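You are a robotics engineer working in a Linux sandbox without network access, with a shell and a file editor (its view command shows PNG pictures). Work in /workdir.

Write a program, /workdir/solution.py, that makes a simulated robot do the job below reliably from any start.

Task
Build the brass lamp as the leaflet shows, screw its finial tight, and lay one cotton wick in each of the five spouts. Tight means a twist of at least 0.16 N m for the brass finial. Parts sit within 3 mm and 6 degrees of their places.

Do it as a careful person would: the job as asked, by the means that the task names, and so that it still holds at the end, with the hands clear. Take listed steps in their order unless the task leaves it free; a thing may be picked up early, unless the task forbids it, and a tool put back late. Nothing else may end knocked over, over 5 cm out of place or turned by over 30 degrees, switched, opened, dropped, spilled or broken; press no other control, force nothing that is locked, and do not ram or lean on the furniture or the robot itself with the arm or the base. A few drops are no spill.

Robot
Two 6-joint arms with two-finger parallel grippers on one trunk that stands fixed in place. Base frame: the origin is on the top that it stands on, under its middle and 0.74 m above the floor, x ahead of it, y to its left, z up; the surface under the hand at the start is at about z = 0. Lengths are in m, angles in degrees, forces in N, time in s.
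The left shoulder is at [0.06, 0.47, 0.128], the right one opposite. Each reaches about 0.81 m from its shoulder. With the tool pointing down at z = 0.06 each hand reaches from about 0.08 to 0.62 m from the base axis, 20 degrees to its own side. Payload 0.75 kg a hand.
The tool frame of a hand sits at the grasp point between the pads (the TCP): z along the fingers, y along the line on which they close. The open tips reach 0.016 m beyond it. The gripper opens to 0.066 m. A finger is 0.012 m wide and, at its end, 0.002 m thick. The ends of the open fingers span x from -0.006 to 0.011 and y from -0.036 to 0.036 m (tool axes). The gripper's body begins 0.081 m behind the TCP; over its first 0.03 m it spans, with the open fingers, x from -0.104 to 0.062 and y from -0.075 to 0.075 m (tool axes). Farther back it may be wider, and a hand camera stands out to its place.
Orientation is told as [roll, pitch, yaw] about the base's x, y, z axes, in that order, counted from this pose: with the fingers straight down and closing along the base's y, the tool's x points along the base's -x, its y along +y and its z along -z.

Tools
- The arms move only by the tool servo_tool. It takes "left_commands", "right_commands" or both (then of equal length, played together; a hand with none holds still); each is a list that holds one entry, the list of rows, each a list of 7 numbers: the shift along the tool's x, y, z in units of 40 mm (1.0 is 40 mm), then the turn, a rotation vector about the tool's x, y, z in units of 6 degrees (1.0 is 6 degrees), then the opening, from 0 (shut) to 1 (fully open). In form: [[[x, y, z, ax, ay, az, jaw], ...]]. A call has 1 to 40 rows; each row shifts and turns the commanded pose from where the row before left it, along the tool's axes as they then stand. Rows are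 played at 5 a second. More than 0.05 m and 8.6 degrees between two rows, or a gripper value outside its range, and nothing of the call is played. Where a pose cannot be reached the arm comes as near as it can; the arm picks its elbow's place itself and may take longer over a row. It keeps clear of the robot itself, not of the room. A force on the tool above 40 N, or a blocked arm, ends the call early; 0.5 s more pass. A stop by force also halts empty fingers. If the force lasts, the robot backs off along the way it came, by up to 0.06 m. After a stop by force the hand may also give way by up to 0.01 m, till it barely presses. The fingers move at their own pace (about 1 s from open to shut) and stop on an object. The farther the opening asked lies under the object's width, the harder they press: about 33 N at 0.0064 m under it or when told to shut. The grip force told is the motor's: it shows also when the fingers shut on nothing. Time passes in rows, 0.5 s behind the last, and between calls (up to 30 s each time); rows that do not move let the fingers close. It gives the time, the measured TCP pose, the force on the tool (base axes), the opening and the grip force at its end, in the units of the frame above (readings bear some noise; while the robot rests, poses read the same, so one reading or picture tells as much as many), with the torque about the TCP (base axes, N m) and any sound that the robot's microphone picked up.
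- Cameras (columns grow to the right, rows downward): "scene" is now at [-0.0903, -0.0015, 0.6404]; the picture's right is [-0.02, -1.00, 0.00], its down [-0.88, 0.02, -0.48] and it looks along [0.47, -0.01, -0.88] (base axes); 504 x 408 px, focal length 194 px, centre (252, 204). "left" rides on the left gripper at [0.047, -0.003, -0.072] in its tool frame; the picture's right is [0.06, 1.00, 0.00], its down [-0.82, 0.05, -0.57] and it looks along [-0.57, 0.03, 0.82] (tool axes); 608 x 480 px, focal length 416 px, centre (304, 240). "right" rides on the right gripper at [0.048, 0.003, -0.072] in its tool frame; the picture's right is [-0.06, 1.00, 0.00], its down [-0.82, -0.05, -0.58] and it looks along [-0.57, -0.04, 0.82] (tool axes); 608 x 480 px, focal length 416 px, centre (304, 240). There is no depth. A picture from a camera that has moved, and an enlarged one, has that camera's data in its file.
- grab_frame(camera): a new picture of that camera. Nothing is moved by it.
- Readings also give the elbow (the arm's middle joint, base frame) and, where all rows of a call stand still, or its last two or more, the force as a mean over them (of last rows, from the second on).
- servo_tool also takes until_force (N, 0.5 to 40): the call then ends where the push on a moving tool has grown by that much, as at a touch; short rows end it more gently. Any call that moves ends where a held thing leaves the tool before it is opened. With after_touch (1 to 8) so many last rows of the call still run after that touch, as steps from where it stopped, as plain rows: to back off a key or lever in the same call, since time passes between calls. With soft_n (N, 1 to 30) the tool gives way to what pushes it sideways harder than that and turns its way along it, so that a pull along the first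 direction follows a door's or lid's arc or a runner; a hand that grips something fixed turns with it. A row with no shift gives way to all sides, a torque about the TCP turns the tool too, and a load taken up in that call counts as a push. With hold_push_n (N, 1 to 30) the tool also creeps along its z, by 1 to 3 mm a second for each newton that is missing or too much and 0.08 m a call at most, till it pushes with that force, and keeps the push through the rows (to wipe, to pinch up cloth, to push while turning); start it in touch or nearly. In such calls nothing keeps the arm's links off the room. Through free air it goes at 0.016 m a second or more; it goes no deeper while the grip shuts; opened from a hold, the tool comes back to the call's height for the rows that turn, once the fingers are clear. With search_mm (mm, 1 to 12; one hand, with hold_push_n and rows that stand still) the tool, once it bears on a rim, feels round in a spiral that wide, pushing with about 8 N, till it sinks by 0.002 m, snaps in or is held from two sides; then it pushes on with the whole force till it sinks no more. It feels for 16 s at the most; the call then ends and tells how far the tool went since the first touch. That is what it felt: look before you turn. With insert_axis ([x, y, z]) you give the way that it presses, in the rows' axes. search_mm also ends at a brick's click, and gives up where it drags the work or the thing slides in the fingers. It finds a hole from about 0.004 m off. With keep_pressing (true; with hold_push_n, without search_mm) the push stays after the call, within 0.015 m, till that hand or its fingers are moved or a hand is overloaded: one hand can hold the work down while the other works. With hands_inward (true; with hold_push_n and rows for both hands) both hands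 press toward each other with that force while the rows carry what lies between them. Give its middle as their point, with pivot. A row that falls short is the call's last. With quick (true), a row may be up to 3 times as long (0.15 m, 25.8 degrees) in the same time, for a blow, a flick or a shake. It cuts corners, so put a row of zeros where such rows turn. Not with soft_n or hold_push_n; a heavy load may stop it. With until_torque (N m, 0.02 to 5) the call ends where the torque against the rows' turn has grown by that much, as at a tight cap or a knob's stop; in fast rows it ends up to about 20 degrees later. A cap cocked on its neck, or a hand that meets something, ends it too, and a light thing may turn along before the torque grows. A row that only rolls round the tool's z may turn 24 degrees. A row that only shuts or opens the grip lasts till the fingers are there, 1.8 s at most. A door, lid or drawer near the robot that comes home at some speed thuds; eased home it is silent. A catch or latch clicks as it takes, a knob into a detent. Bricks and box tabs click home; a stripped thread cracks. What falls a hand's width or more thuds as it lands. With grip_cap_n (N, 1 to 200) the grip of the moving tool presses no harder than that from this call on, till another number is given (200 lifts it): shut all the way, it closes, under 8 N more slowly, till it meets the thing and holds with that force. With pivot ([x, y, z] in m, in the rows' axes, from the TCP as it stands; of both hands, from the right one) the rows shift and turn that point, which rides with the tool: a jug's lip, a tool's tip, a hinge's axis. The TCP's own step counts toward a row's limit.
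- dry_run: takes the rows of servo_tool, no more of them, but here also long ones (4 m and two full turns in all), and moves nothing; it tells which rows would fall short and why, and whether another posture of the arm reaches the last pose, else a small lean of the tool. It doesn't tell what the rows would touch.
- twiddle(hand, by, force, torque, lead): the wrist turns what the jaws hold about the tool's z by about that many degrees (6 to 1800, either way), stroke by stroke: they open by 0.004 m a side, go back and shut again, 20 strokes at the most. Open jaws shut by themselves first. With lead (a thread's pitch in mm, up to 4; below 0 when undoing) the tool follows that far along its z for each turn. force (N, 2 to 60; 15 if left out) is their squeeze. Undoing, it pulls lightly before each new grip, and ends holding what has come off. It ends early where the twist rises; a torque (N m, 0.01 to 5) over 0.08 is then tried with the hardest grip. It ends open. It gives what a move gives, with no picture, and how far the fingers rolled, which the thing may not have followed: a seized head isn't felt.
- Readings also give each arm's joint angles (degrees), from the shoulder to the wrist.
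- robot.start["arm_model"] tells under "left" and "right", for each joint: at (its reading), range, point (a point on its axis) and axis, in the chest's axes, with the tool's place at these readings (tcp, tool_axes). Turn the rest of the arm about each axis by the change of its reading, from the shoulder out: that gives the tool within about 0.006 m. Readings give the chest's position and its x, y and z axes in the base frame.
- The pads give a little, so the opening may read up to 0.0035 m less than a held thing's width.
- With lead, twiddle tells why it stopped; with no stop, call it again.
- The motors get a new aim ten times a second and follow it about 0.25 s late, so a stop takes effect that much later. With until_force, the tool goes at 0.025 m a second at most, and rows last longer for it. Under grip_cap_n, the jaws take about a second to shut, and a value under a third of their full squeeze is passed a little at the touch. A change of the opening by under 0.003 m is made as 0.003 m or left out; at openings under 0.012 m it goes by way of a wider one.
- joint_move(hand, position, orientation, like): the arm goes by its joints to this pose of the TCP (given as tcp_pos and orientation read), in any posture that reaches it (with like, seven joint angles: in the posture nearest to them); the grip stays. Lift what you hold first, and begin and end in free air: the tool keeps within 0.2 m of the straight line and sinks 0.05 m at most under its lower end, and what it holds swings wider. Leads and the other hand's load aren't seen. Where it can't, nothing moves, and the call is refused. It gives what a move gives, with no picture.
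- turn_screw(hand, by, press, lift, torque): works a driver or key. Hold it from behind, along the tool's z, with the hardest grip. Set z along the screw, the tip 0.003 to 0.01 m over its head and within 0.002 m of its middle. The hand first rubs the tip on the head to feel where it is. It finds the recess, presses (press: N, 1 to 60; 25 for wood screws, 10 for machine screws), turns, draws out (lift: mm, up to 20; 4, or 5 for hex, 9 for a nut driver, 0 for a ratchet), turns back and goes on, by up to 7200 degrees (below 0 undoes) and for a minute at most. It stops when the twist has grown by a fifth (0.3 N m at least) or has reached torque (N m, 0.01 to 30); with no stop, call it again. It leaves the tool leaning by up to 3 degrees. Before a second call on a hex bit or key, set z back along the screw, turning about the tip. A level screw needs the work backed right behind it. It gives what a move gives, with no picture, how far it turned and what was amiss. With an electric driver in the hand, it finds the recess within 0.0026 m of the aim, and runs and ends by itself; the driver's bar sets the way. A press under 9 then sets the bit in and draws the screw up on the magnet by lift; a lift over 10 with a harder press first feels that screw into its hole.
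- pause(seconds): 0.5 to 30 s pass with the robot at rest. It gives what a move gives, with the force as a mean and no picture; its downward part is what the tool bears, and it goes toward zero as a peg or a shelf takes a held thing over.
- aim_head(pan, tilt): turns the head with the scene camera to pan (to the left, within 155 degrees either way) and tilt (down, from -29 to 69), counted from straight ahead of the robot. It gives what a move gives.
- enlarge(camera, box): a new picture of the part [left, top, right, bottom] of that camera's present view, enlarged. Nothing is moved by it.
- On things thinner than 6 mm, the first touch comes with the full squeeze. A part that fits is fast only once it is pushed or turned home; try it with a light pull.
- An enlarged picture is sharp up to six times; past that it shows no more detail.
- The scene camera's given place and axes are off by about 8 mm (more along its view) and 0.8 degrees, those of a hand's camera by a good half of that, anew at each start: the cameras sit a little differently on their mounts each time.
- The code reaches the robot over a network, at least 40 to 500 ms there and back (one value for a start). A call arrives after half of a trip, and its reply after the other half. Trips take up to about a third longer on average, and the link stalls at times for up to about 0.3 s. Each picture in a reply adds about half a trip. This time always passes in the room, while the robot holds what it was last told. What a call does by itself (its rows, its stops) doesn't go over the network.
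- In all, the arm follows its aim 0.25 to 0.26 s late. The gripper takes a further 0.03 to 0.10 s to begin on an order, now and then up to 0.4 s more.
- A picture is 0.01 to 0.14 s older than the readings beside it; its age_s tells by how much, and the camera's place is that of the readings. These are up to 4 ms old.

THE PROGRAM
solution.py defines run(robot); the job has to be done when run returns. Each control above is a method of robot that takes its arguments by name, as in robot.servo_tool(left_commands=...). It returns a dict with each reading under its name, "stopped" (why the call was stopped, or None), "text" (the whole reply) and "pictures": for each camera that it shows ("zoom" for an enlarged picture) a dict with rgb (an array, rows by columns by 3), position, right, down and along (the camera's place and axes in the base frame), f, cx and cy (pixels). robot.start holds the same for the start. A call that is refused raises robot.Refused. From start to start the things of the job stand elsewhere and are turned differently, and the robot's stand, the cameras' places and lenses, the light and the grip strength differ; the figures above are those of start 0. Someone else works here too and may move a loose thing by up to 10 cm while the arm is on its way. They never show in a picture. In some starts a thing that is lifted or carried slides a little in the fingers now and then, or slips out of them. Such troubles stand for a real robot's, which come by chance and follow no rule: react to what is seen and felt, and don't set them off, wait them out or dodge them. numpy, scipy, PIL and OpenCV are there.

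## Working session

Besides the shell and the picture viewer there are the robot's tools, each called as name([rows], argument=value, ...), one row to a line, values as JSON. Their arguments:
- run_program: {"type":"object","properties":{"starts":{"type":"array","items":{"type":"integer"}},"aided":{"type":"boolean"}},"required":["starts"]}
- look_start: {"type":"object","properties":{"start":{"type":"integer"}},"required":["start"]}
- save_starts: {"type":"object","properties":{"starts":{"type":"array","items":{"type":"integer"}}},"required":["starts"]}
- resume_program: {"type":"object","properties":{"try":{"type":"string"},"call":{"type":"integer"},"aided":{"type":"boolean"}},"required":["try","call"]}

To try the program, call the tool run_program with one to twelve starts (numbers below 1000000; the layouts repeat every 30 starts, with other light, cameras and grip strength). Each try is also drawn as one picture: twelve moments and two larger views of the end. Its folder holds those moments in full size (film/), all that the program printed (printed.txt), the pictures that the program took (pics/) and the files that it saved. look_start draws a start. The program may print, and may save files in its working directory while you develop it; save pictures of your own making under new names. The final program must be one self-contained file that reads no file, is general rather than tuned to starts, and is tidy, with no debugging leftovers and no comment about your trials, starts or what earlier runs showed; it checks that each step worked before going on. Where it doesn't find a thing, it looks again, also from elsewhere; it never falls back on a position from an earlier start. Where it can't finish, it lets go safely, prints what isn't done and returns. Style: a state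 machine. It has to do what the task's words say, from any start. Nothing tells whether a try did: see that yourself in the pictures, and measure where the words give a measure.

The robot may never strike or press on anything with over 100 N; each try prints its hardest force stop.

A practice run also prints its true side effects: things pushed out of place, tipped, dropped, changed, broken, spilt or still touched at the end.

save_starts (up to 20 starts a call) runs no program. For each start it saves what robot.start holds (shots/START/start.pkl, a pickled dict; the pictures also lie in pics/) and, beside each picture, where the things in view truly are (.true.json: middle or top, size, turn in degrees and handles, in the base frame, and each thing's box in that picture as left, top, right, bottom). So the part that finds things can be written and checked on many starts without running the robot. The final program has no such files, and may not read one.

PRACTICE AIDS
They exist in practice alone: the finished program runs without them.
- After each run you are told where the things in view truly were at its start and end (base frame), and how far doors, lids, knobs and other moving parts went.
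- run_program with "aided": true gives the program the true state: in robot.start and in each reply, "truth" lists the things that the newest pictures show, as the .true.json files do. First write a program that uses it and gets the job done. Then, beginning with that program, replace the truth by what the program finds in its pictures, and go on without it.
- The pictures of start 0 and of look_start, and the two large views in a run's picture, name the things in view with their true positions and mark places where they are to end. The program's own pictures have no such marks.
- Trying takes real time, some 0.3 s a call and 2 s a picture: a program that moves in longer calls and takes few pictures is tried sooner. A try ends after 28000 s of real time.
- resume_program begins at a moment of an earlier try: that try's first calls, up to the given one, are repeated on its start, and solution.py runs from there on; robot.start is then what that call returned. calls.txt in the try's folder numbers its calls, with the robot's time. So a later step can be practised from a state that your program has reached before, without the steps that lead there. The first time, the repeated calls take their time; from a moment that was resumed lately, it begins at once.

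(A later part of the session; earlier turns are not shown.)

```bash
cd /workdir; cat src/c_arm.py src/d_shapes.py
```

```text
# ---------------------------------------------------------------------------- the arms

FULL_OPENING = 0.066
FINGERTIP = np.array([3.1, 0, 16]) * MM
# Corners of a finger as the hand camera sees it, in tool axes with y from the pad outward.
FINGER = np.array([[15.9, 17.6, -20], [8.4, 0.9, 17.3], [7.5, 0.1, 15.9], [-1.3, 0.1, 16],
                   [-13.7, 3.5, -20]]) * MM


class Linkage:
    """An arm's nominal kinematics. Joints: waist, shoulder, elbow, forearm, wrist, hand."""

    def __init__(self, model, chest):
        joints = [0, 1, 3, 4, 5, 6]
        at = np.radians(model["at"])[joints]
        points = np.array(model["point"])[joints] + chest
        axes = np.array(model["axis"])[joints]
        self.shoulder, elbow, wrist = points[1], points[2], points[4]
        self.lengths = norm(np.diff([self.shoulder, elbow, wrist, model["tcp"] + chest], axis=0))
        self.signs = np.sign([axes[0] @ UP, 1, 1, axes[3] @ (wrist - elbow), 1,
                              axes[5] @ model["tool_axes"][2]])
        upper = elbow - self.shoulder
        self.crank = math.atan2(upper @ heading(at[0] * self.signs[0]), upper[2]) - at[1]
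        self.limits = np.sort(np.radians(model["range"])[joints] * self.signs[:, None], 1)
        self.limits[2] = self.crank + 4 * DEG, min(159 * DEG, self.limits[2, 1])
        self.limits[4, 0] = 7 * DEG

    def chain(self, q):
        """The elbow, the wrist, the tool's pose and the forearm's and wrist's axes."""
        waist = turn(UP, q[..., 0])
        elbow = self.shoulder + self.lengths[0] * (waist @ turn(Y, q[..., 1] + self.crank))[..., 2]
        forearm = waist @ turn(Y, q[..., 1] + q[..., 2]) @ turn(UP, q[..., 3])
        wrist = elbow + self.lengths[1] * forearm[..., 2]
        R = forearm @ turn(Y, q[..., 4]) @ turn(UP, q[..., 5])
        return elbow, wrist, Pose(wrist + self.lengths[2] * R[..., 2], R), forearm

    def forward(self, q):
        return self.chain(q)[2]

    def inverse(self, pose):
        """Joint angles with the elbow up; not a number where the pose is out of reach."""
        a, b, c = self.lengths
        reach = pose.p - c * pose.axis - self.shoulder
        waist = np.arctan2(reach[..., 1], reach[..., 0])
        span = np.where(norm(reach) < a + b + 1 * MM, np.minimum(norm(reach), a + b - 1e-9), np.nan)
        lean = np.arctan2(norm(reach[..., :2]), reach[..., 2])
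        with np.errstate(invalid="ignore"):
            upper = lean - np.arccos((a * a + span * span - b * b) / (2 * a * span))
            fore = lean + np.arccos((b * b + span * span - a * a) / (2 * b * span))
        R = turn(Y, -fore) @ turn(UP, -waist) @ pose.R
        shoulder = upper - self.crank
        return np.stack([waist, shoulder, fore - shoulder, np.arctan2(R[..., 1, 2], R[..., 0, 2]),
                         np.arccos(np.clip(R[..., 2, 2], -1, 1)),
                         np.arctan2(R[..., 2, 1], -R[..., 2, 0])], -1)

    def allows(self, q, margin=1 * DEG):
        """Within the joints' ranges, and clear of folding up and of a straight elbow or wrist."""
        return np.all((q > self.limits[:, 0] + margin) & (q < self.limits[:, 1] - margin), -1)

    def weight_torques(self, q, load):
        """The torque of the links' weight and a load (kg) about each joint."""
        elbow, wrist, tool, forearm = self.chain(q)
        lumps = ((elbow, 0.8), (wrist, 0.95), (tool.p, 0.33 + load))
        side = heading(q[..., 0] + math.pi / 2)
        joints = ((self.shoulder, side), (elbow, side), (wrist, forearm[..., 2]),
                  (wrist, forearm[..., 1]))
        torques = np.zeros(np.shape(q))
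        for joint, (point, axis) in enumerate(joints, 1):
            for place, mass in lumps:
                if joint == 1 or place is not elbow:
                    torques[..., joint] += np.sum(np.cross(place - point, -9.8 * mass * UP) * axis, -1)
        return torques


class Calibration:
    """Joint offsets and the true places of an arm's base and camera, from sightings."""
    DOUBT = np.concatenate([np.array([1.0, 0.5, 0.5, 2.5, 2.0, 2.5]) * DEG,
                            [0.012, 0.012, 0.0015], np.array([0.35, 0.35, 1.0]) * DEG,
                            [0.005, 0.004, 0.005], np.array([0.5, 0.5, 0.7]) * DEG])

    def __init__(self, linkage, mount):
        self.linkage, self.told_mount = linkage, mount
        self.sightings, self.finger_sightings = [], []
        self.set(np.zeros(18))

    def set(self, values):
        self.values, self.offsets = values, values[:6]
        pivot = Pose(self.linkage.shoulder, np.eye(3))
        self.base = pivot.nudged(values[6:12]) @ pivot.inverse()
        self.mount = self.told_mount.nudged(values[12:])

    def tool(self, q):
        return self.base @ self.linkage.forward(q + self.offsets)

    def joints(self, pose):
        return self.linkage.inverse(self.base.inverse() @ pose) - self.offsets

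    def camera(self, q):
        return self.tool(q) @ self.mount

    @staticmethod
    def sighting(picture, fit):
        """The camera pose that a fit found, and weights for departures from it."""
        values, vectors = np.linalg.eigh(fit.information + np.eye(6))
        root = np.sqrt(np.maximum(values, 1))
        pose = corrected_camera(picture, fit)
        return pose.p, pose.R, root[:, None] * vectors.T, vectors.T @ fit.pull / root

    def add_board(self, q, picture, fit):
        self.sightings.append((q, *self.sighting(picture, fit)))

    def add_fingers(self, picture, fit):
        self.finger_sightings.append(self.sighting(picture, fit))

    def solve(self):
        """Refits the values; returns each board sighting's misfit in standard deviations."""
        boards = [np.array(column) for column in zip(*self.sightings)]
        fingers = [np.array(column) for column in zip(*self.finger_sightings)]

        def misfit(camera, p, R, weights, pull):
            return (weights @ camera.minus(Pose(p, R))[..., None])[..., 0] + pull

        def residuals(scaled):
            self.set(scaled * self.DOUBT)
            parts = [scaled]
            if fingers:
                parts.append(misfit(self.mount, *fingers).ravel() / math.sqrt(len(fingers[0])))
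            if boards:
                parts.append(misfit(self.camera(boards[0]), *boards[1:]).ravel())
            return np.concatenate(parts)

        result = least_squares(residuals, self.values / self.DOUBT, loss="soft_l1", f_scale=2,
                               max_nfev=25, ftol=1e-4)
        self.set(result.x * self.DOUBT)
        return norm(misfit(self.camera(boards[0]), *boards[1:])) if boards else np.zeros(0)


def finger_outline(picture, tool, width):
    eye = tool.inverse().at(picture.pose.p)
    for side in (-1, 1):
        corners = (FINGER + [0, width / 2, 0]) * [1, side, 1]
        for a, b, outward in ((0, 1, X + side * Y), (2, 3, UP - side * Y), (3, 4, -X - side * Y)):
            along = corners[b] - corners[a]
            points = corners[a] + np.outer(np.linspace(0.12, 0.88, 6 if a == 2 else 14), along)
            yield tool.apply(points), sight_normals(eye, points, along, outward) @ tool.R.T, finger_edge


class Arm:
    """One arm, driven joint by joint so that sag and friction can be allowed for.

    A joint rests anywhere in a band about its command. The band's two ends are predicted
    from the weight on the joint; the command itself is tracked from call to call.
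    """
    SAG = np.array([0, 0.19, 0.12, 0.95, 0.42, 0]) * DEG
    DRAG = np.array([0, 0.09, 0, 0, 0, 0]) * DEG
    STICK = np.array([0.13, 0.53, 0.41, 0.08, 0.18, 0.14]) * DEG

    def __init__(self, robot, name):
        self.robot, self.name = robot, name
        start = robot.start
        self.linkage = Linkage(start["arm_model"][name], np.array(start["chest position"]))
        self.side = np.sign(self.linkage.shoulder[1])
        self.held = None
        self.calibrated = self.parking = False
        self.bias = np.zeros(3)  # where this arm finds the rod, less where the head sees it
        self.shunned = []  # postures that have given trouble
        self.read(start)
        self.jaw = self.width
        self.lose_track()
        self.calibration = Calibration(
            self.linkage, self.told.inverse() @ Picture(start["pictures"][name]).told)

    def read(self, reply):
        roll, pitch, yaw = np.radians(reply[self.name + "_orientation"])
        self.told = Pose(np.array(reply[self.name + "_tcp_pos"], float),
                         turn(UP, yaw) @ turn(Y, pitch) @ turn(X, roll) @ FINGERS_DOWN)
        self.q = self.linkage.inverse(self.told)
        self.width = reply[self.name + "_width"]
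        self.reply = reply

    @property
    def pose(self):
        return self.calibration.tool(self.q)

    @property
    def load_pose(self):
        return self.pose @ self.held.pose

    def joints(self, pose):
        return self.calibration.joints(pose)

    def band(self, q):
        """Joint angle minus command for a joint that last moved up, and down."""
        torque = self.linkage.weight_torques(q, self.held.shape.mass if self.held else 0.0)
        friction = self.STICK + self.DRAG * np.abs(torque)
        return self.SAG * torque - friction, self.SAG * torque + friction

    def lose_track(self):
        """Guesses the command after a call that has changed it in its own way."""
        self.command, self.tracked = self.q - np.mean(self.band(self.q), 0), False

    def jump(self, q):
        """Goes there by joint_move, after which the command is known exactly."""
        self.command = q - np.mean(self.band(q), 0)
        goal = self.linkage.forward(self.command)
        R = goal.R @ FINGERS_DOWN
        angles = math.atan2(R[2, 1], R[2, 2]), -math.asin(R[2, 0]), math.atan2(R[1, 0], R[0, 0])
        self.read(self.robot.joint_move(
            hand=self.name, position=goal.p.tolist(), orientation=np.degrees(angles).tolist(),
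            like=np.degrees(np.insert(q * self.linkage.signs, 2, 0)).tolist()))
        self.tracked = True

    def regain_track(self):
        """Makes the command known again, drawing a nearly straight arm in a little for it."""
        if not self.tracked:
            tool = self.linkage.forward(self.q)
            inward = unit(flat(self.linkage.shoulder - tool.p)) * ramp(self.q[2], 30 * DEG, 20 * DEG)
            self.jump(self.linkage.inverse(tool.shifted(4 * MM * inward)))

    def commands_for(self, path):
        """Joint commands that lead the joints from where they are along this path."""
        low, high = self.band(path)
        lag, before, commands = self.q - self.command, self.q, []
        for q, up, down in zip(path, low, high):
            moving = ramp(np.abs(q - before), 0.01 * DEG, 0.04 * DEG)
            lag = lag + moving * (np.where(q > before, up, down) - lag)
            commands.append(q - lag)
            before = q
        return np.array(commands)

    def rows_for(self, commands, quick):
        """servo_tool rows for these commands."""
        commands = np.vstack([self.command, commands])
        while True:
            poses = self.linkage.forward(commands)
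            steps = poses[:-1].inverse() @ poses[1:]
            spins = rotation_vector(steps.R)
            long = np.nonzero((norm(steps.p) > 0.049) | (norm(spins) > (25 if quick else 8.5) * DEG))[0]
            if len(long) == 0:
                break
            commands = np.insert(commands, long + 1, (commands[long] + commands[long + 1]) / 2, 0)
        jaw = np.full((len(spins), 1), np.clip(self.jaw / FULL_OPENING, 0, 1))
        return np.hstack([steps.p / 0.04, spins / (6 * DEG), jaw])

    def learn(self, before, commands):
        """Corrects the tracked command by where the joints have stopped after these commands."""
        expected = before
        for command, low, high in zip(commands, *self.band(commands)):
            expected = np.clip(expected, command + low, command + high)
        self.command = self.command + 0.35 * np.clip(self.q - expected, -2 * DEG, 2 * DEG)

    def timed(self, waypoints, speed=0.04):
        """One set of joint angles per row along the waypoints, easing in and out."""
        corners = np.vstack([self.q, waypoints])
        shares = np.linspace(0, 1, 9)[1:, None, None]
        dense = corners[:-1] + shares * np.diff(corners, axis=0)
        dense = np.vstack([self.q, dense.swapaxes(0, 1).reshape(-1, 6)])
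        poses = self.linkage.forward(dense)
        steps = poses[1:].minus(poses[:-1])
        rows = np.maximum(norm(steps[:, :3]) / speed, norm(steps[:, 3:]) / (7 * DEG))
        rows = np.maximum(rows, np.abs(np.diff(dense, axis=0)).max(1) / (10 * DEG))
        done = np.concatenate([[0], np.cumsum(rows + 1e-9)])
        count = math.ceil(done[-1] + (1.2 if speed * done[-1] > 0.012 else 0))
        pace = np.minimum(np.minimum(np.arange(count) + 0.7, count - np.arange(count) - 0.55), 1.4)
        marks = np.cumsum(pace) / pace.sum() * done[-1]
        return np.column_stack([np.interp(marks, done, column) for column in dense.T])

    def send(self, rows, **options):
        reply = self.robot.servo_tool(**{self.name + "_commands": [np.asarray(rows).tolist()]}, **options)
        self.read(reply)
        if reply["stopped"] or "out of reach" in reply["text"]:
            self.lose_track()
            raise Setback(f"the {self.name} arm was stopped: {reply['stopped'] or 'out of reach'}")

    def follow(self, path, still=0, touching=False, **options):
        """Plays one set of joint angles per row, then some rows that stand still."""
        if not self.linkage.allows(path, 0).all() or np.abs(np.diff(path, axis=0)).max(initial=0) > 1:
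            raise Setback(f"the {self.name} arm can't follow that path")
        before, commands = self.q, self.commands_for(path)
        rows = self.rows_for(np.vstack([commands] + [commands[-1]] * still), options.get("quick"))
        for first in range(0, len(rows), 40):
            self.send(rows[first:first + 40], **options)
        self.command = commands[-1]
        keep(kind="move", arm=self.name, before=before, path=path, q=self.q, command=self.command, held=self.held and self.held.shape.name, still=still, learning=not touching, force=self.reply[self.name + "_contact_force"])  # dev
        if not touching:
            self.learn(before, commands)

    def line(self, start, goal):
        """Joint angles along a straight line of the tool."""
        twist = goal.minus(start)
        count = 1 + int(max(norm(twist[:3]) / 0.008, norm(twist[3:]) / (4 * DEG)))
        twists = np.outer(np.arange(1, count + 1) / count, twist)
        path = self.joints(start.nudged(twists))
        if not self.linkage.allows(path).all():
            raise Setback(f"the {self.name} arm can't go straight there")
        return path

    def glide(self, goal, speed=0.012, still=0, touching=False):
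        """Moves the tool straight to the goal; speed is the distance per row."""
        self.follow(self.timed(self.line(self.pose, goal), speed), still, touching)

    def settle(self, goal, tolerance, point=FINGERTIP, tries=8):
        """Glides there and corrects till a point of the tool is close enough; returns its miss."""
        for attempt in range(tries):
            self.glide(goal, speed=0.008, still=2)
            miss = self.pose.at(point) - goal.at(point)
            log("     settle", miss / MM)  # dev
            blocked = attempt > 0 and norm(miss) > 8 * MM
            if blocked or norm(miss / tolerance) < 1.12 ** attempt:
                break
        return norm(miss)

    def set_jaw(self, width, rows=1, **options):
        self.jaw = width
        self.send([[0.0] * 6 + [float(np.clip(width / FULL_OPENING, 0, 1))]] * rows, **options)

# ---------------------------------------------------------------------------- the parts

def crease_edge(inner, outer):
    return is_brass(inner) * is_brass(outer)


def box_distance(points, middle, half):
    beyond = np.abs(points - middle) - half
    return norm(np.maximum(beyond, 0)) + np.minimum(beyond.max(-1), 0)


def rod_distance(points, start, end):
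    span = end - start
    share = np.clip(np.sum((points - start) * span, -1) / (np.sum(span ** 2, -1) + 1e-12), 0, 1)
    return norm(points - start - share[..., None] * span)


class Shape:
    """A turned part, given by its profile (radius and height in mm) from the bottom up.

    grips pairs each height at which the fingers may hold it with how far their tips pass
    the axis; holes are the radii of the bore in its bottom and top face; hollow continues
    the profile inward from the top rim. The fingers press with at most squeeze (N), open by
    play to let it go, and draw back by withdrawal.
    """
    CELL, BORDER = 0.5 * MM, 30 * MM

    def __init__(self, name, mass, profile, grips=(), holes=(3.6, 3.6), hollow=(),
                 squeeze=200, play=16, withdrawal=45):
        self.name, self.mass, self.squeeze = name, mass, squeeze
        self.play, self.withdrawal = play * MM, withdrawal * MM
        self.profile, self.grips, self.holes = (np.array(v) * MM for v in (profile, grips, holes))
        self.radius, self.height = self.profile.max(0)
        self.middle = UP * self.height / 2
        self.reversible = np.allclose(self.profile[::-1] * [1, -1] + [0, self.height], self.profile)
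        section = np.vstack([self.profile[0] * [0, 1], self.profile, self.profile[-1] * [0, 1]])
        self.normals = unit(np.diff(section, axis=0)[:, ::-1] * [1, -1])
        if hollow:
            section = np.vstack([section[:-1], np.array(hollow) * MM])
        self.floor = section[-1, 1]
        size = (np.array([self.height + self.BORDER, self.radius]) + self.BORDER) / self.CELL
        solid = np.zeros(size.astype(int), np.uint8)
        cv2.fillPoly(solid, [np.int32((section + [0, self.BORDER]) / self.CELL * 16)], 1, shift=4)
        self.field = self.CELL * (ndimage.distance_transform_edt(1 - solid)
                                  - ndimage.distance_transform_edt(solid) + solid)
        self.rests = self.resting_tilts(solid)

    def resting_tilts(self, solid):
        """The tilts of the axis at which the part lies still on a level top."""
        rows, columns = np.nonzero(solid)
        balance = np.array([0, np.average(rows, weights=columns) * self.CELL - self.BORDER])
        corners = np.vstack([self.profile, self.profile * [-1, 1]])
        hull = corners[cv2.convexHull(np.float32(corners / MM), returnPoints=False)[:, 0]]
        tilts = set()
        for a, b in zip(hull, np.roll(hull, -1, 0)):
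            along = unit(b - a)
            if -1 * MM < (balance - a) @ along < norm(b - a) + 1 * MM and norm(b - a) > 5.5 * MM:
                tilt = math.acos(along[0])
                tilts.add(round(min(tilt, math.pi - tilt) if self.reversible else tilt, 2))
        return np.array(sorted(tilts))

    def resting_axes(self):
        for tilt in self.rests:
            lying = 0.1 < tilt < math.pi - 0.1
            for yaw in range(0, 360, 15) if lying else [0]:
                yield turn(UP, yaw * DEG) @ turn(Y, tilt)

    def radius_at(self, height):
        return np.interp(height, self.profile[:, 1], self.profile[:, 0])

    def rings(self, count=24):
        around = heading(np.arange(count) * 2 * math.pi / count)
        return self.profile[:, :1, None] * around + self.profile[:, 1:, None] * UP

    def distance(self, points):
        """Signed distance of points, given in the part's own axes, from its surface."""
        cell = np.stack([points[..., 2] + self.BORDER, np.hypot(points[..., 0], points[..., 1])], -1)
        cell /= self.CELL
        inside = np.clip(cell, 0, np.array(self.field.shape) - 1)
        index = np.rint(inside).astype(int)
        return self.field[index[..., 0], index[..., 1]] + self.CELL * norm(cell - inside)

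    def against_background(self, eye, points, normals):
        """Which outline points have none of the part just outside them, seen from the eye."""
        points = points + 0.7 * MM * normals
        reach = max(2 * self.radius, self.height)
        steps = np.arange(-reach, reach, 2 * MM)[:, None]
        probes = points[:, None] + unit(points - eye)[:, None] * steps
        return self.distance(probes).min(1) > 0.1 * MM

    def silhouette(self, eye):
        facing = math.atan2(eye[1], eye[0])
        around = heading(facing + np.arange(0.5, 72) * 5 * DEG)
        points, tangents, outward = [], [], []
        for i, (radius, height) in enumerate(self.profile):
            circle = radius * around + height * UP
            faces = self.normals[i:i + 2, :1, None] * around + self.normals[i:i + 2, 1:, None] * UP
            rim = np.prod(np.sum(faces * (eye - circle), -1), 0) < 0
            rim[::2] &= radius > 18 * MM
            points.append(circle[rim])
            tangents.append(np.cross(UP, around[rim]))
            outward.append(faces.sum(0)[rim])
        for a, b, (out, up) in zip(self.profile, self.profile[1:], self.normals[1:]):
            cosine = (out * a[0] - up * (eye[2] - a[1])) / (out * norm(eye[:2]) + 1e-12)
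            count = round(norm(b - a) / (2 * MM))
            for side in (-1, 1) if abs(cosine) < 1 and count else ():
                radial = heading(facing + side * math.acos(cosine))
                plane = np.array([radial, UP])
                points.append((a + np.outer((np.arange(count) + 0.5) / count, b - a)) @ plane)
                tangents.append(np.tile((b - a) @ plane, (count, 1)))
                outward.append(np.tile([out, up] @ plane, (count, 1)))
        points, tangents, outward = map(np.vstack, (points, tangents, outward))
        return points, sight_normals(eye, points, tangents, outward)

    def face_edges(self, eye):
        """The bore and the near rim of the end face that is turned toward the eye."""
        around = heading(math.atan2(eye[1], eye[0]) + np.arange(-11.5, 12) * 15 * DEG)
        for end, (radius, height), hole in zip((0, -1), self.profile[[0, -1]], self.holes):
            height = self.floor if end else height
            if hole and unit(eye - height * UP)[2] * self.normals[end, 1] > 0.15:
                circles = [(hole, around, hole_edge)]
                if radius < 0.03 and self.normals[end] @ self.normals[1 if end == 0 else -2] < 0.8:
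                    circles.append((radius, around[7:17], crease_edge))
                for size, radial, judge in circles:
                    points = size * radial + height * UP
                    if self.distance(points + 4 * MM * unit(eye - points)).min() > 0:
                        yield points, sight_normals(eye, points, np.cross(UP, radial), radial), judge

    def outline(self, picture, pose, edge=brass_edge):
        eye = pose.inverse().at(picture.pose.p)
        points, normals = self.silhouette(eye)
        free = self.against_background(eye, points, normals)
        for points, normals, judge in [(points[free], normals[free], edge), *self.face_edges(eye)]:
            yield pose.apply(points), normals @ pose.R.T, judge

    def stacked_outline(self, picture, pose):
        return self.outline(picture, pose, stacked_edge)

    def lumps(self):
        """Point sets whose convex hulls make up the part."""
        rings = self.rings()
        return [rings[i:i + 2].reshape(-1, 3) for i in range(len(rings) - 1)]

    def paint(self, picture, pose, canvas, zoom=1.0, corner=0.0):
        for lump in self.lumps():
            pixels = (picture.project(pose.apply(lump)) - corner) * zoom
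            cv2.fillConvexPoly(canvas, cv2.convexHull(np.int32(pixels * 8)), 1, shift=3)
        return canvas

    def balls(self):
        """A coarse cover of the part, for carrying it clear of other things."""
        points = np.vstack([self.rings(10).reshape(-1, 3) * [share, share, 1] for share in (0.4, 1)])
        return np.column_stack([points, np.full(len(points), self.radius / 4)])

    def grasps(self, tilts):
        """Tool poses in the part's axes for these tilts (degrees), and the fingers' width."""
        for height, overshoot in self.grips:
            for tilt in tilts:
                axes = tool_axes(0.0, tilt * DEG)
                yield (Pose(height * UP - axes @ (FINGERTIP - overshoot * UP), axes),
                       2 * self.radius_at(height))

    def spins(self):
        """The turns about its axis that leave the part looking the same."""
        return np.arange(0, 360, 10) * DEG


class Dish(Shape):
    """The oil dish: a bowl with five spouts, which is held by its slanting wall."""
    SPOUT_AXES = turn(UP, np.arange(5) * 72 * DEG)
    # One side of a spout: root and tip of its upper edge, tip and root of its lower edge.
    SPOUT = np.array([[57.3, 8, 24.8], [68.6, 6.6, 22.7], [68.8, 6.6, 18.4], [55, 8, 16]]) * MM
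    BOWL = np.array([(54.2, 25), (50, 13)])
    WALL, WALL_SLANT = np.array([54.3, 0, 20.5]) * MM, 23 * DEG

    def resting_axes(self):
        return (turn(UP, yaw * DEG) @ turn(Y, tilt) for tilt in (0, math.pi) for yaw in range(0, 72, 6))

    def distance(self, points):
        radius = np.hypot(points[..., 0], points[..., 1])
        angle = wrap(5 * np.arctan2(points[..., 1], points[..., 0])) / 5
        short = 69 * MM - radius * np.cos(angle)
        spout = np.maximum.reduce([
            np.abs(radius * np.sin(angle)) - 6.6 * MM - 0.12 * short, -short, short - 16 * MM,
            points[..., 2] - 22.7 * MM - 0.19 * short, 18.4 * MM - 0.176 * short - points[..., 2]])
        return np.minimum(super().distance(points), spout)

    def silhouette(self, eye):
        groups = [super().silhouette(eye)]
        left, right = self.SPOUT, self.SPOUT * [1, -1, 1]
        edges = [(side[a], side[b]) for side in (left, right) for a, b in ((0, 1), (2, 3))]
        for axes in self.SPOUT_AXES:
            middle = axes @ (left.mean(0) * [1, 0, 1])
            for a, b in np.array(edges + [(left[2], right[2])]) @ axes.T:
                points = a + np.outer(np.linspace(0.15, 0.85, 4), b - a)
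                groups.append((points, sight_normals(eye, points, b - a, points - middle)))
        return map(np.vstack, zip(*groups))

    def bowl_outline(self, picture, pose):
        """The silhouette, and both edges of the dark inner wall, which glare doesn't reach."""
        yield next(self.outline(picture, pose, shiny_edge))
        eye = pose.inverse().at(picture.pose.p)
        angles = (np.arange(5)[:, None] * 72 + np.arange(12, 61, 3)).ravel() * DEG
        for (radius, height), judge in zip(self.BOWL * MM, (wall_top_edge, wall_foot_edge)):
            radial = heading(angles)
            points = radius * radial + height * UP
            probes = points[:, None] + unit(eye - points)[:, None] * np.arange(3, 40, 2)[:, None] * MM
            wall_shows = np.sum((eye - points) * (0.37 * UP - 0.93 * radial), 1) > 0.05 * norm(eye - points)
            seen = wall_shows & (self.distance(probes).min(1) > 0)
            normals = sight_normals(eye, points, np.cross(UP, radial), radial)
            yield pose.apply(points[seen]), normals[seen] @ pose.R.T, judge

    def lumps(self):
        spout = np.vstack([self.SPOUT, self.SPOUT * [1, -1, 1]])
        return super().lumps() + [spout @ axes.T for axes in self.SPOUT_AXES]

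    def grasps(self, tilts):
        for between in (29 * DEG, 43 * DEG):
            wall = Pose.upright(np.zeros(3), between) @ Pose(self.WALL, turn(Y, self.WALL_SLANT))
            for tilt in tilts:
                for yaw in (-90 * DEG, 90 * DEG) if abs(tilt) < 42 else ():
                    axes = tool_axes(yaw, tilt * DEG)
                    yield wall @ Pose(-axes @ (FINGERTIP - 4 * MM * UP), axes), 4 * MM

    def spins(self):
        return np.arange(5) * 72 * DEG


FOOT = Shape("foot", 1.0, [(66, 0), (66, 5), (60.5, 6.5), (60, 11), (45, 18), (28, 28), (28, 32)],
             holes=(0, 0))
BELL = Shape("bell piece", 0.1, [(26, 0), (26, 3), (24.4, 9.6), (21.4, 16), (17, 21), (12.6, 25),
                                 (14, 28.5), (13.2, 32)], [(31.5, 6)])
LARGE_COLLAR = Shape("large collar", 0.1, [(13, 0), (26.3, 2), (27, 3), (27, 8), (26.3, 9), (13, 11)],
                     [(8, 5)])
VASE = Shape("vase piece", 0.1, [(11, 0), (15.5, 6), (17.3, 13), (14.5, 22), (10.7, 31), (11, 38),
                                 (12, 45)], [(42, 8)])
SMALL_COLLAR = Shape("small collar", 0.05, [(11, 0), (19.3, 2), (20, 3), (20, 8), (19.3, 9), (11, 11)],
                     [(8, 5)])
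BEAD = Shape("stem bead", 0.05, [(10, 0), (14.2, 5), (15, 10), (14.2, 15), (10, 20)], [(11, 7)])
FLARED = Shape("flared piece", 0.05, [(13, 0), (13, 8), (22, 20), (22, 25)], [(22.5, 8)])
DISH = Dish("oil dish", 0.2, [(13, 0), (13, 4), (44, 8), (51, 11), (55, 17.5), (58, 25)],
            hollow=[*Dish.BOWL.tolist(), (49, 12), (0, 12)])
SLEEVE = Shape("top sleeve", 0.03, [(10, 0), (11.5, 2.5), (11.5, 15.5), (10, 18)], [(11, 6)])
FINIAL = Shape("finial", 0.08, [(11.8, 0), (11.8, 16), (7, 16.1), (7, 18.5), (10.3, 23.5), (11.7, 28),
                                (9.8, 34.5), (6.3, 44), (0.9, 62)], [(11, 5), (28, 5)], holes=(3, 0))
WICK = Shape("wick", 0.0, [(3.2, 0), (3.2, 52)], [(21.5, 3.8), (19.5, 2.3)], holes=(0, 0),
             squeeze=15, play=8, withdrawal=30)

STACK = [BELL, LARGE_COLLAR, VASE, SMALL_COLLAR, BEAD, FLARED, DISH, SLEEVE]
SEATS = dict(zip(STACK + [FINIAL], BOARD_TOP + np.cumsum([part.floor for part in [FOOT] + STACK])))
ROD_RADIUS, ROD_TOP = 3 * MM, BOARD_TOP + 0.217
THREAD_RADIUS, THREAD_LENGTH, PITCH = 2.75 * MM, 11 * MM, 1 * MM
THREAD_START = ROD_TOP - 5 * MM  # the finial sinks this far before its thread takes
WICK_SEATS = Pose(np.zeros(3), Dish.SPOUT_AXES) @ Pose(np.array([20, 0, 15.2]) * MM, turn(Y, 80 * DEG))
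```

```bash
cd /workdir; cat src/e_world.py src/f_find.py
```

```text
# ---------------------------------------------------------------------------- the room

@dataclass(eq=False)
class Part:
    """A part and its pose: in the room or, while it is held, in the tool's axes."""
    shape: Shape
    pose: Pose
    score: float = 0.0

    @property
    def middle(self):
        return self.pose.at(self.shape.middle)

    @property
    def in_dish(self):
        return self.middle[2] > SEATS[DISH]


def balls_in(low, high, radius):
    """Balls (x, y, z, radius) that fill a box; all given in mm."""
    lines = [np.linspace(a + radius, b - radius, 1 + math.ceil((b - a - 2 * radius) / (1.7 * radius + 1)))
             for a, b in zip(low, high)]
    return np.stack(np.meshgrid(*lines, [radius]), -1).reshape(-1, 4) * MM


def moved_balls(pose, balls):
    points = pose.apply(balls[..., :3])
    return np.concatenate([points, np.broadcast_to(balls[..., 3:], points.shape[:-1] + (1,))], -1)


FINGER_BALLS = np.vstack([
    balls_in((back, 0, z - half), (front, 2 * half, z + half), half) for z, back, front, half in (
        (15, -1.5, 7.7, 1), (11, -3, 9, 1.8), (6, -5, 10, 3), (-1, -7, 12, 4.5), (-11, -11, 14, 7),
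        (-24, -16, 18, 9.5), (-40, -24, 22, 13), (-57, -29, 25, 15))])
BODY_BALLS = np.vstack([
    balls_in((-34, -77, -104), (22, 77, -70), 12),
    balls_in((-110, -28, -142), (-54, 28, -89), 14),
    balls_in((24, -23, -106), (66, 23, -68), 14),
    balls_in((-62, -18, -136), (-26, 18, -100), 18)])
WRIST_BALLS = balls_in((-38, -38, -235), (38, 38, -95), 38)


def hand_balls(width):
    finger = FINGER_BALLS + [0, width / 2, 0, 0]
    return np.vstack([finger, finger * [1, -1, 1, 1], BODY_BALLS, WRIST_BALLS])


def link_balls(arm, q):
    """Balls along the upper arm and the forearm."""
    elbow, wrist, _, _ = arm.linkage.chain(q + arm.calibration.offsets)
    shoulder = arm.linkage.shoulder
    points = np.stack([a + share * (b - a) for a, b in ((shoulder, elbow), (elbow, wrist))
                       for share in (0.17, 0.33, 0.5, 0.67, 0.83, 1)][2:], -2)
    balls = np.concatenate([points, np.full(points.shape[:-1] + (1,), 0.04)], -1)
    return moved_balls(arm.calibration.base, balls)


def arm_balls(arm, q, width=FULL_OPENING, held=None):
    """The links, the hand and what it holds, as balls in the room."""
    hand = hand_balls(width)
    if held:
        hand = np.vstack([hand, moved_balls(held.pose, held.shape.balls())])
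    return np.concatenate([link_balls(arm, q), moved_balls(arm.calibration.tool(q), hand)], -2)


def ball_gaps(these, those):
    """The gap between each of these balls and the nearest of those."""
    those = np.swapaxes(those, -1, -2)
    squares = (np.sum(these[..., :3] ** 2, -1, keepdims=True) - 2 * these[..., :3] @ those[..., :3, :]
               + np.sum(those[..., :3, :] ** 2, -2, keepdims=True))
    return (np.sqrt(np.maximum(squares, 0)) - these[..., 3:] - those[..., 3:, :]).min(-1)


def own_gap(arm, q):
    """The gap between the hand's body and the arm that carries it."""
    body = moved_balls(arm.calibration.tool(q), BODY_BALLS)
    return ball_gaps(link_balls(arm, q)[..., :-1, :], body).min(-1)


def hidden_by(balls, eye, points):
    """Which points lie behind any of the balls, seen from the eye."""
    rays, centres = points - eye, balls[:, :3] - eye
    depth = unit(rays) @ centres.T
    aside = np.sum(centres ** 2, -1) - depth ** 2
    return np.any((aside < balls[:, 3] ** 2) & (depth > 0.02) & (depth < norm(rays)[:, None]), 1)


class World:
    """What is known of the room: the board, the loose parts and the lamp as far as built."""
    POST = np.array([[0, 0, -0.05], [0, 0, 0.05], [-0.08, 0, 0.65]])

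    def __init__(self, board):
        self.board = board
        self.loose, self.built = [], []
        self.foot = self.rails = None
        self.doubtful = None  # a part that should be on the rod but hasn't been seen there

    @property
    def parts(self):
        return [part for part in [self.foot, self.doubtful, *self.built, *self.loose] if part]

    def confirm(self):
        self.built.append(self.doubtful)
        self.doubtful = None

    def on_board(self, points):
        return (points - self.board.p) @ self.board.R

    def rod(self, height):
        return flat(self.foot.pose.p) + height * UP

    def placed(self, shape):
        return next((part for part in self.built if part.shape is shape), None)

    def move_lamp(self, point):
        """Notes a new place of the foot, and so of all that sits on it."""
        for part in self.parts[1:]:
            if part.in_dish or part not in self.loose:
                part.pose = part.pose.shifted(flat(point - self.foot.pose.p))
        self.foot = Part(FOOT, Pose.upright(flat(point) + BOARD_TOP * UP))

    def empty_seats(self):
        """Where the wicks are to lie in the spouts that have none yet."""
        seats = self.placed(DISH).pose @ WICK_SEATS
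        wicks = [part.middle for part in self.built if part.shape is WICK]
        return [seats[k] for k in range(5) if all(norm(seats[k].at(WICK.middle) - wick) > 0.02 for wick in wicks)]

    def behind_lamp(self, eye, point):
        """Whether the foot or the dish is in the way from the eye to a point on the board."""
        share = (SEATS[DISH] + 0.022 - point[2]) / (eye[2] - point[2])
        if self.placed(DISH) and share < 1 and norm(flat(point + share * (eye - point) - self.rod(0))) < 0.08:
            return True
        return norm(flat(point - self.rod(0))) < FOOT.radius

    def in_work_area(self, points):
        x, y = np.moveaxis(self.on_board(points)[..., :2], -1, 0)
        return (x > -0.3) & (x < BOARD_HALF[0] + 0.035) & (np.abs(y) < BOARD_HALF[1] + 0.1)

    def rails_distance(self, points):
        if self.rails is None:
            return np.inf
        return box_distance(np.abs(self.on_board(points) - self.rails), RAIL_OFFSET * X, RAIL_HALF)

    def ground_distance(self, points):
        local = self.on_board(points)
        board = box_distance(local, UP * (BOARD_TOP - 0.05), np.append(BOARD_HALF, 0.05))
        return np.minimum(np.minimum(local[..., 2], board), self.rails_distance(points))

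    def furniture_distance(self, points):
        """From the camera post, the arms' bases, the leaflet and what stands behind the board."""
        local = self.on_board(points)
        behind = local[..., 0] - BOARD_HALF[0] - 8 * MM
        leaflet = np.maximum.reduce([0.94 * (0.364 * local[..., 2] - behind), local[..., 2] - 0.27,
                                     np.abs(local[..., 1]) - 0.33])
        mirrored = np.abs(points) * Y + points * (X + UP)
        return np.minimum.reduce([
            leaflet, np.maximum(-behind + 0.01, local[..., 2] - 0.12),
            rod_distance(points, *self.POST[:2]) - 0.052, rod_distance(points, *self.POST[1:]) - 0.04,
            box_distance(mirrored, np.array([0, 0.47, 0]), np.array([0.135, 0.075, 0.02])),
            box_distance(mirrored, np.array([0.06, 0.47, 0.08]), np.array([0.05, 0.05, 0.08]))])

    def parts_distance(self, points, skip=()):
        """From the rod and the parts, up to 0.1 m."""
        distance = np.full(points.shape[:-1], 0.1)
        if self.foot and self.foot not in skip:
            rod = rod_distance(points, self.rod(0.03), self.rod(ROD_TOP - ROD_RADIUS)) - ROD_RADIUS
            distance = np.minimum(distance, rod)
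        for part in self.parts:
            if part not in skip:
                size = max(part.shape.radius, part.shape.height / 2)
                near = np.sum((points - part.middle) ** 2, -1) < (size + 0.08) ** 2
                local = (points[near] - part.pose.p) @ part.pose.R
                distance[near] = np.minimum(distance[near], part.shape.distance(local))
        return distance

    def gaps(self, balls, skip=()):
        """Each ball's gaps to the ground, to the furniture and to the parts."""
        points = balls[..., :3]
        return np.array([self.ground_distance(points), self.furniture_distance(points),
                         self.parts_distance(points, skip)]) - balls[..., 3]

    def rested(self, shape, pose, way=-UP):
        """The pose shifted along a downward direction until the part touches the ground."""
        points = shape.rings().reshape(-1, 3)
        for _ in range(6):
            gap = self.ground_distance(pose.apply(points)).min()
            pose = pose.shifted(way * gap / max(-way[2], 0.3))
        return pose

    def nearest_edge(self, shape, pose):
        """The direction of a board edge that the part may be leaning on, or None."""
        beyond = np.abs(self.on_board(pose.apply(shape.rings().reshape(-1, 3)))[:, :2]) - BOARD_HALF
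        if beyond.max(1).min() > 6 * MM or beyond.max() < -2 * MM:
            return None
        return self.board.R[:, 1 - np.argmax(beyond.max(0))]


# ---------------------------------------------------------------------------- finding things

def fit_part(edges, picture, pose, prior, search, screen=None):
    """Fits a part's edges within a search distance; screen holds balls that may hide some."""
    def outline(picture, pose):
        for points, normals, judge in edges(picture, pose):
            seen = slice(None) if screen is None else ~hidden_by(screen, picture.pose.p, points)
            yield points[seen], normals[seen], judge

    scale = picture.scale(pose.p)
    widest, finest = max(search * scale, 4), max(0.5 * MM * scale, 3)
    reaches = np.geomspace(widest, finest, 2 + int(math.log2(1 + widest / finest)))
    return fit_outline(outline, [picture], pose, prior, [*reaches, finest])


def bore_shows(shape, picture, pose):
    """How plainly a dark bore shows where the pose has one (0 to 1)."""
    for points, _, judge in shape.face_edges(pose.inverse().at(picture.pose.p)):
        if judge is hole_edge:
            rim = pose.apply(points)
            inner, outer = (picture.sample(picture.project(rim.mean(0) + size * (rim - rim.mean(0))))
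                            for size in (0.5, 1.6))
            return hole_edge(inner, outer).mean()
    return 0.0


def fit_resting(shape, picture, pose, world, search):
    """The best fit of a part that lies on the board, on the table or across an edge."""
    way = unit(pose.at(shape.middle) - picture.pose.p)
    starts, edge = [(pose, 0.3 * DEG)], world.nearest_edge(shape, world.rested(shape, pose, way))
    if edge is not None:
        middle = Pose(pose.at(shape.middle), np.eye(3))
        starts += [(middle @ Pose(np.zeros(3), turn(edge, lean * DEG)) @ middle.inverse() @ pose, 6 * DEG)
                   for lean in (0, -20, 20)]
    fits = []
    for pose, lean in starts:
        prior = spread(np.array([search, search, 0.7 * MM]), np.array([lean, lean, 15 * DEG]))
        for width in (search, search / 3):
            fit = fit_part(shape.outline, picture, world.rested(shape, pose, way), prior, width)
            pose = fit.pose
        fits.append(Part(shape, pose, fit.support + 0.15 * bore_shows(shape, picture, pose)
                         - 0.07 * (lean > 1 * DEG)))
        if fits[0].score > 0.95:
            break
    return max(fits, key=lambda part: part.score)


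def brass_blobs(picture, world, known):
    """The brass areas of the work area, less the known parts: (corner, mask, spot) of each."""
    mask = is_brass(picture.rgb) > 0.5
    for part in known:
        mask &= part.shape.paint(picture, part.pose, np.zeros(mask.shape, np.uint8)) == 0
    mask[rows, columns] = world.in_work_area(picture.on_level(np.column_stack([columns, rows]), 0.02))
    labels, _ = ndimage.label(ndimage.binary_opening(ndimage.binary_fill_holes(mask), iterations=2))
    for label, box in enumerate(ndimage.find_objects(labels), 1):
        corner, blob = np.array([box[1].start, box[0].start]), labels[box] == label
        yield corner, blob, picture.on_level(corner + np.argwhere(blob).mean(0)[::-1], 0.025)


def match_silhouettes(picture, corner, blob, spot, shapes):
    """The shapes and resting poses whose silhouettes best match a brass area."""
    scale = picture.scale(spot)
    zoom, border, area = min(1.0, 700 / scale), int(0.012 * scale), blob.sum() / scale ** 2
    padded = cv2.resize(np.pad(blob, border).astype(np.float32), None, fx=zoom, fy=zoom,
                        interpolation=cv2.INTER_AREA)
    matches = []
    for shape in shapes:
        half = int(1.35 * math.hypot(shape.radius, shape.height / 2) * scale * zoom) + 4
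        for axes in shape.resting_axes() if area > shape.radius * shape.height else ():
            pose = Pose(spot - axes @ shape.middle, axes)
            inside = shape.paint(picture, pose, np.zeros((2 * half + 1,) * 2, np.uint8), zoom,
                                 picture.project(spot) - half / zoom)
            around = cv2.dilate(inside, np.ones((5, 5), np.uint8)) - inside
            kernel = inside / inside.sum() - 0.6 * around / max(around.sum(), 1)
            response = cv2.filter2D(padded, -1, kernel, borderType=cv2.BORDER_CONSTANT)
            _, score, _, place = cv2.minMaxLoc(response)
            middle = picture.on_level((np.array(place) + 0.5) / zoom - 0.5 + corner - border, 0.025)
            matches.append(Part(shape, pose.shifted(middle - spot), score + 0.04 * (axes[2, 2] > 0.99)))
    kept = []
    for match in sorted(matches, key=lambda match: -match.score):
        if match.score > max(0.55, kept[0].score - 0.15 if kept else 0) and len(kept) < 6 and all(
                other.shape is not match.shape or angle_between(match.pose.axis, other.pose.axis) > 0.7
                for other in kept):
            kept.append(match)
    return kept


def recognise(pictures, shapes, world, known=()):
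    """Finds at most one part of each shape among the brass things in these pictures."""
    found = []
    for least in (0.8, 0.68, 0.58):
        missing = [shape for shape in shapes if all(part.shape is not shape for part in found)]
        candidates, spots = [], []
        for picture in pictures if missing else ():
            for corner, blob, spot in brass_blobs(picture, world, [*known, *found]):
                whole = corner.min() > 1 and np.all(corner + blob.shape[::-1] < picture.size - 1)
                if any(norm(spot - other) < 0.01 for other in spots) or (least > 0.7 and not whole):
                    continue
                spots += [spot] * bool(whole)
                for match in match_silhouettes(picture, corner, blob, spot, missing):
                    part = fit_resting(match.shape, picture, match.pose, world, 4 * MM)
                    part.score = 0.6 * part.score + 0.4 * match.score
                    candidates.append((part, picture))
        for part, picture in sorted(candidates, key=lambda entry: -entry[0].score):
            taken, own = np.zeros((2, *picture.rgb.shape[:2]), np.uint8)
            for other in found:
                other.shape.paint(picture, other.pose, taken)
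            part.shape.paint(picture, part.pose, own)
            if (part.score > least and (own & taken).sum() < 0.4 * own.sum()
                    and all(other.shape is not part.shape for other in found)):
                found.append(part)
    return found


def is_cotton(rgb):
    return (rgb[..., 1] > 70) & (redness(rgb) < 0.2) & (yellowness(rgb) < 0.3)


def find_wicks(picture, world):
    """The wicks that lie on the board."""
    mask = is_cotton(picture.rgb) & ~ndimage.binary_dilation(
        ndimage.binary_opening(is_brass(picture.rgb) > 0.5, iterations=2), iterations=2)
    local = world.on_board(picture.on_level(np.column_stack([columns, rows]), BOARD_TOP))
    mask[rows, columns] = np.all(np.abs(local[:, :2]) < BOARD_HALF - 2 * MM, 1)
    labels, _ = ndimage.label(ndimage.binary_closing(mask, iterations=2))
    for label, box in enumerate(ndimage.find_objects(labels), 1):
        rows, columns = np.nonzero(labels[box] == label)
        if len(rows) < 40:
            continue
        pixels = np.column_stack([columns + box[1].start, rows + box[0].start])
        on_rails = (world.rails is None
                    or world.rails_distance(picture.on_level(pixels.mean(0), RAIL_TOP)) < RAIL_OFFSET)
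        height = (RAIL_TOP if on_rails else BOARD_TOP) + WICK.radius
        points = picture.on_level(pixels, height)
        centre = points.mean(0)
        along = np.linalg.eigh(np.cov(points.T))[1][:, 2]
        ends = np.percentile((points - centre) @ along, [0.5, 99.5])
        width = np.std((points - centre) @ np.cross(UP, along))
        if (abs(np.ptp(ends) - WICK.height) < 0.009 and 1.1 * MM < width < 3 * MM
                and not world.behind_lamp(picture.pose.p, centre)):
            yield Part(WICK, Pose.along(centre + (ends.mean() - WICK.height / 2) * along, along))


def wick_ends(picture, pose):
    eye = pose.inverse().at(picture.pose.p)
    for end, outward in ((0 * UP, -UP), (WICK.height * UP, UP)):
        across = unit(np.cross(eye - end, UP))
        points = end + np.outer(np.linspace(-2, 2, 7) * MM, across)
        normals = sight_normals(eye, points, across, outward)
        yield pose.apply(points + 1.5 * MM * unit(flat(normals))), normals @ pose.R.T, cotton_edge


def fit_held_wick(picture, pose, screen):
    """Fits the ends of a wick that the fingers leave free only along its length."""
    prior = spread(np.array([0.5, 0.5, 3]) * MM, 0.3 * DEG)
    axes = np.kron(np.eye(2), pose.R)
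    return fit_part(wick_ends, picture, pose, axes @ prior @ axes.T, 6 * MM, screen)


def cotton_on_brass(picture):
    """For each pixel, how much it looks like cotton rather than brass or glare (0 to 1)."""
    green = ndimage.grey_opening(picture.rgb[..., 1], 7)
    glare = ramp(green / ndimage.maximum_filter(cv2.medianBlur(green, 5), 121), 0.94, 0.98)
    return is_grey(picture.rgb) * (1 - glare)


def lying_in_dish(middle, along):
    """The pose of a wick that lies there: on the dish's floor, in a spout or across the rim."""
    seat = WICK_SEATS[0]
    steps = np.linspace(-0.5, 0.5, 27) * WICK.height
    points = flat(middle) + np.outer(steps, along)
    radius = norm(points)
    aside = radius * np.abs(wrap(5 * np.arctan2(points[:, 1], points[:, 0]))) / 5
    spout = (radius > 50 * MM) * (radius - seat.p[0]) * seat.axis[2] / seat.axis[0]
    rim = np.interp(radius, np.array([48, 53, 58, 61]) * MM, [0, 13 * MM, 13 * MM, 0])
    heights = seat.p[2] + np.where(aside < 5 * MM, spout, rim)
    slopes = np.arange(-0.5, 0.5, 0.01)
    lowest = np.max(heights - np.outer(slopes, steps), 1)
    best = np.argmin(lowest + 1 * MM * np.abs(slopes))
    axis = unit(along + slopes[best] * UP)
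    return Pose.along(flat(middle) + lowest[best] * UP - WICK.height / 2 * axis, axis)


def wicks_in_dish(picture, dish):
    """The poses, in the dish's axes, of the wicks that a picture from above shows in it."""
    seat, cell = WICK_SEATS[0], 0.5 * MM

    def square(half):
        line = np.arange(-round(half / cell), round(half / cell) + 1) * cell
        return np.stack(np.meshgrid(line, line, [0.0]), -1)[:, :, 0]

    def raised(points):
        """At the height of a seated wick's axis."""
        heights = seat.p[2] + seat.axis[2] / seat.axis[0] * np.maximum(norm(flat(points)) - seat.p[0], 0)
        return flat(points) + heights[..., None] * UP

    def template(yaw):
        along, across, _ = np.moveaxis(np.abs(square(0.032) @ turn(UP, yaw)), -1, 0)
        beyond = (along - WICK.height * seat.axis[0] / 2) / MM
        core = ramp(across / MM, 2.7, 2.2)
        inside = core * ramp(beyond, 0.25, -0.25)
        caps = core * ramp(beyond, 4, 3.5) - inside
        flanks = (beyond < 0) * ramp(np.abs(across / MM - 4.6), 1.2, 0.7)
        return (inside - caps - flanks) / inside.sum()

    grid = raised(square(0.085))
    finial = FINIAL.paint(picture, dish.shifted((SEATS[FINIAL] - SEATS[DISH]) * UP),
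                          np.zeros(picture.rgb.shape[:2], np.uint8))
    evidence = cv2.remap(np.float32((cotton_on_brass(picture) - 0.4) * (1 - finial)),
                         np.float32(picture.project(dish.apply(grid))), None, cv2.INTER_LINEAR)
    yaws = np.arange(0, 180, 1.5) * DEG
    responses = np.array([cv2.filter2D(evidence, -1, template(yaw)) for yaw in yaws])
    scores = responses.max(0) * (norm(flat(grid)) < DISH.radius)
    for _ in range(5):
        place = np.unravel_index(np.argmax(scores), scores.shape)
        log("  wick score", scores[place])  # dev
        if scores[place] < 0.42:
            return
        middle, along = flat(grid[place]), heading(yaws[np.argmax(responses[:, place[0], place[1]])])
        along *= math.copysign(1, along @ middle)
        reach = WICK.height / 2 * along
        scores[rod_distance(flat(grid), middle - reach, middle + reach) < 5 * MM] = 0
        yield lying_in_dish(middle - 0.4 * MM * along, along)  # the raised end looks a little long


def rod_offset(picture, foot, heights, search, screen):
    """How far aside the rod stands in a picture: direction, distance and edge strength."""
    aside = unit(np.cross(foot + heights[0] * UP - picture.pose.p, UP))
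    step = 0.1 * MM
    offsets = np.arange(-round(search / step) - 40, round(search / step) + 41) * step
    points = foot + np.arange(*heights, 0.25 * MM)[:, None, None] * UP + offsets[:, None] * aside
    points = points[picture.shows(points).all(1)
                    & ~hidden_by(screen, picture.pose.p, points[:, len(offsets) // 2])]
    if len(points) < 16:
        return aside, 0.0, 0.0
    strip = ndimage.uniform_filter1d(np.log(picture.sample(picture.project(points)) + 12), 8, axis=0)
    edges = np.sqrt(np.minimum(norm(strip[:, 4:] - strip[:, :-4]), 0.3)).mean(0) ** 2
    half = round((THREAD_RADIUS if heights[0] > ROD_TOP - 1.5 * THREAD_LENGTH else ROD_RADIUS) / step)
    pairs = ndimage.gaussian_filter1d(np.sqrt(edges[2 * half:] * edges[:-2 * half]), 1.5)
    best = np.argmax(pairs)
    return aside, offsets[best + half + 2], pairs[best]
```

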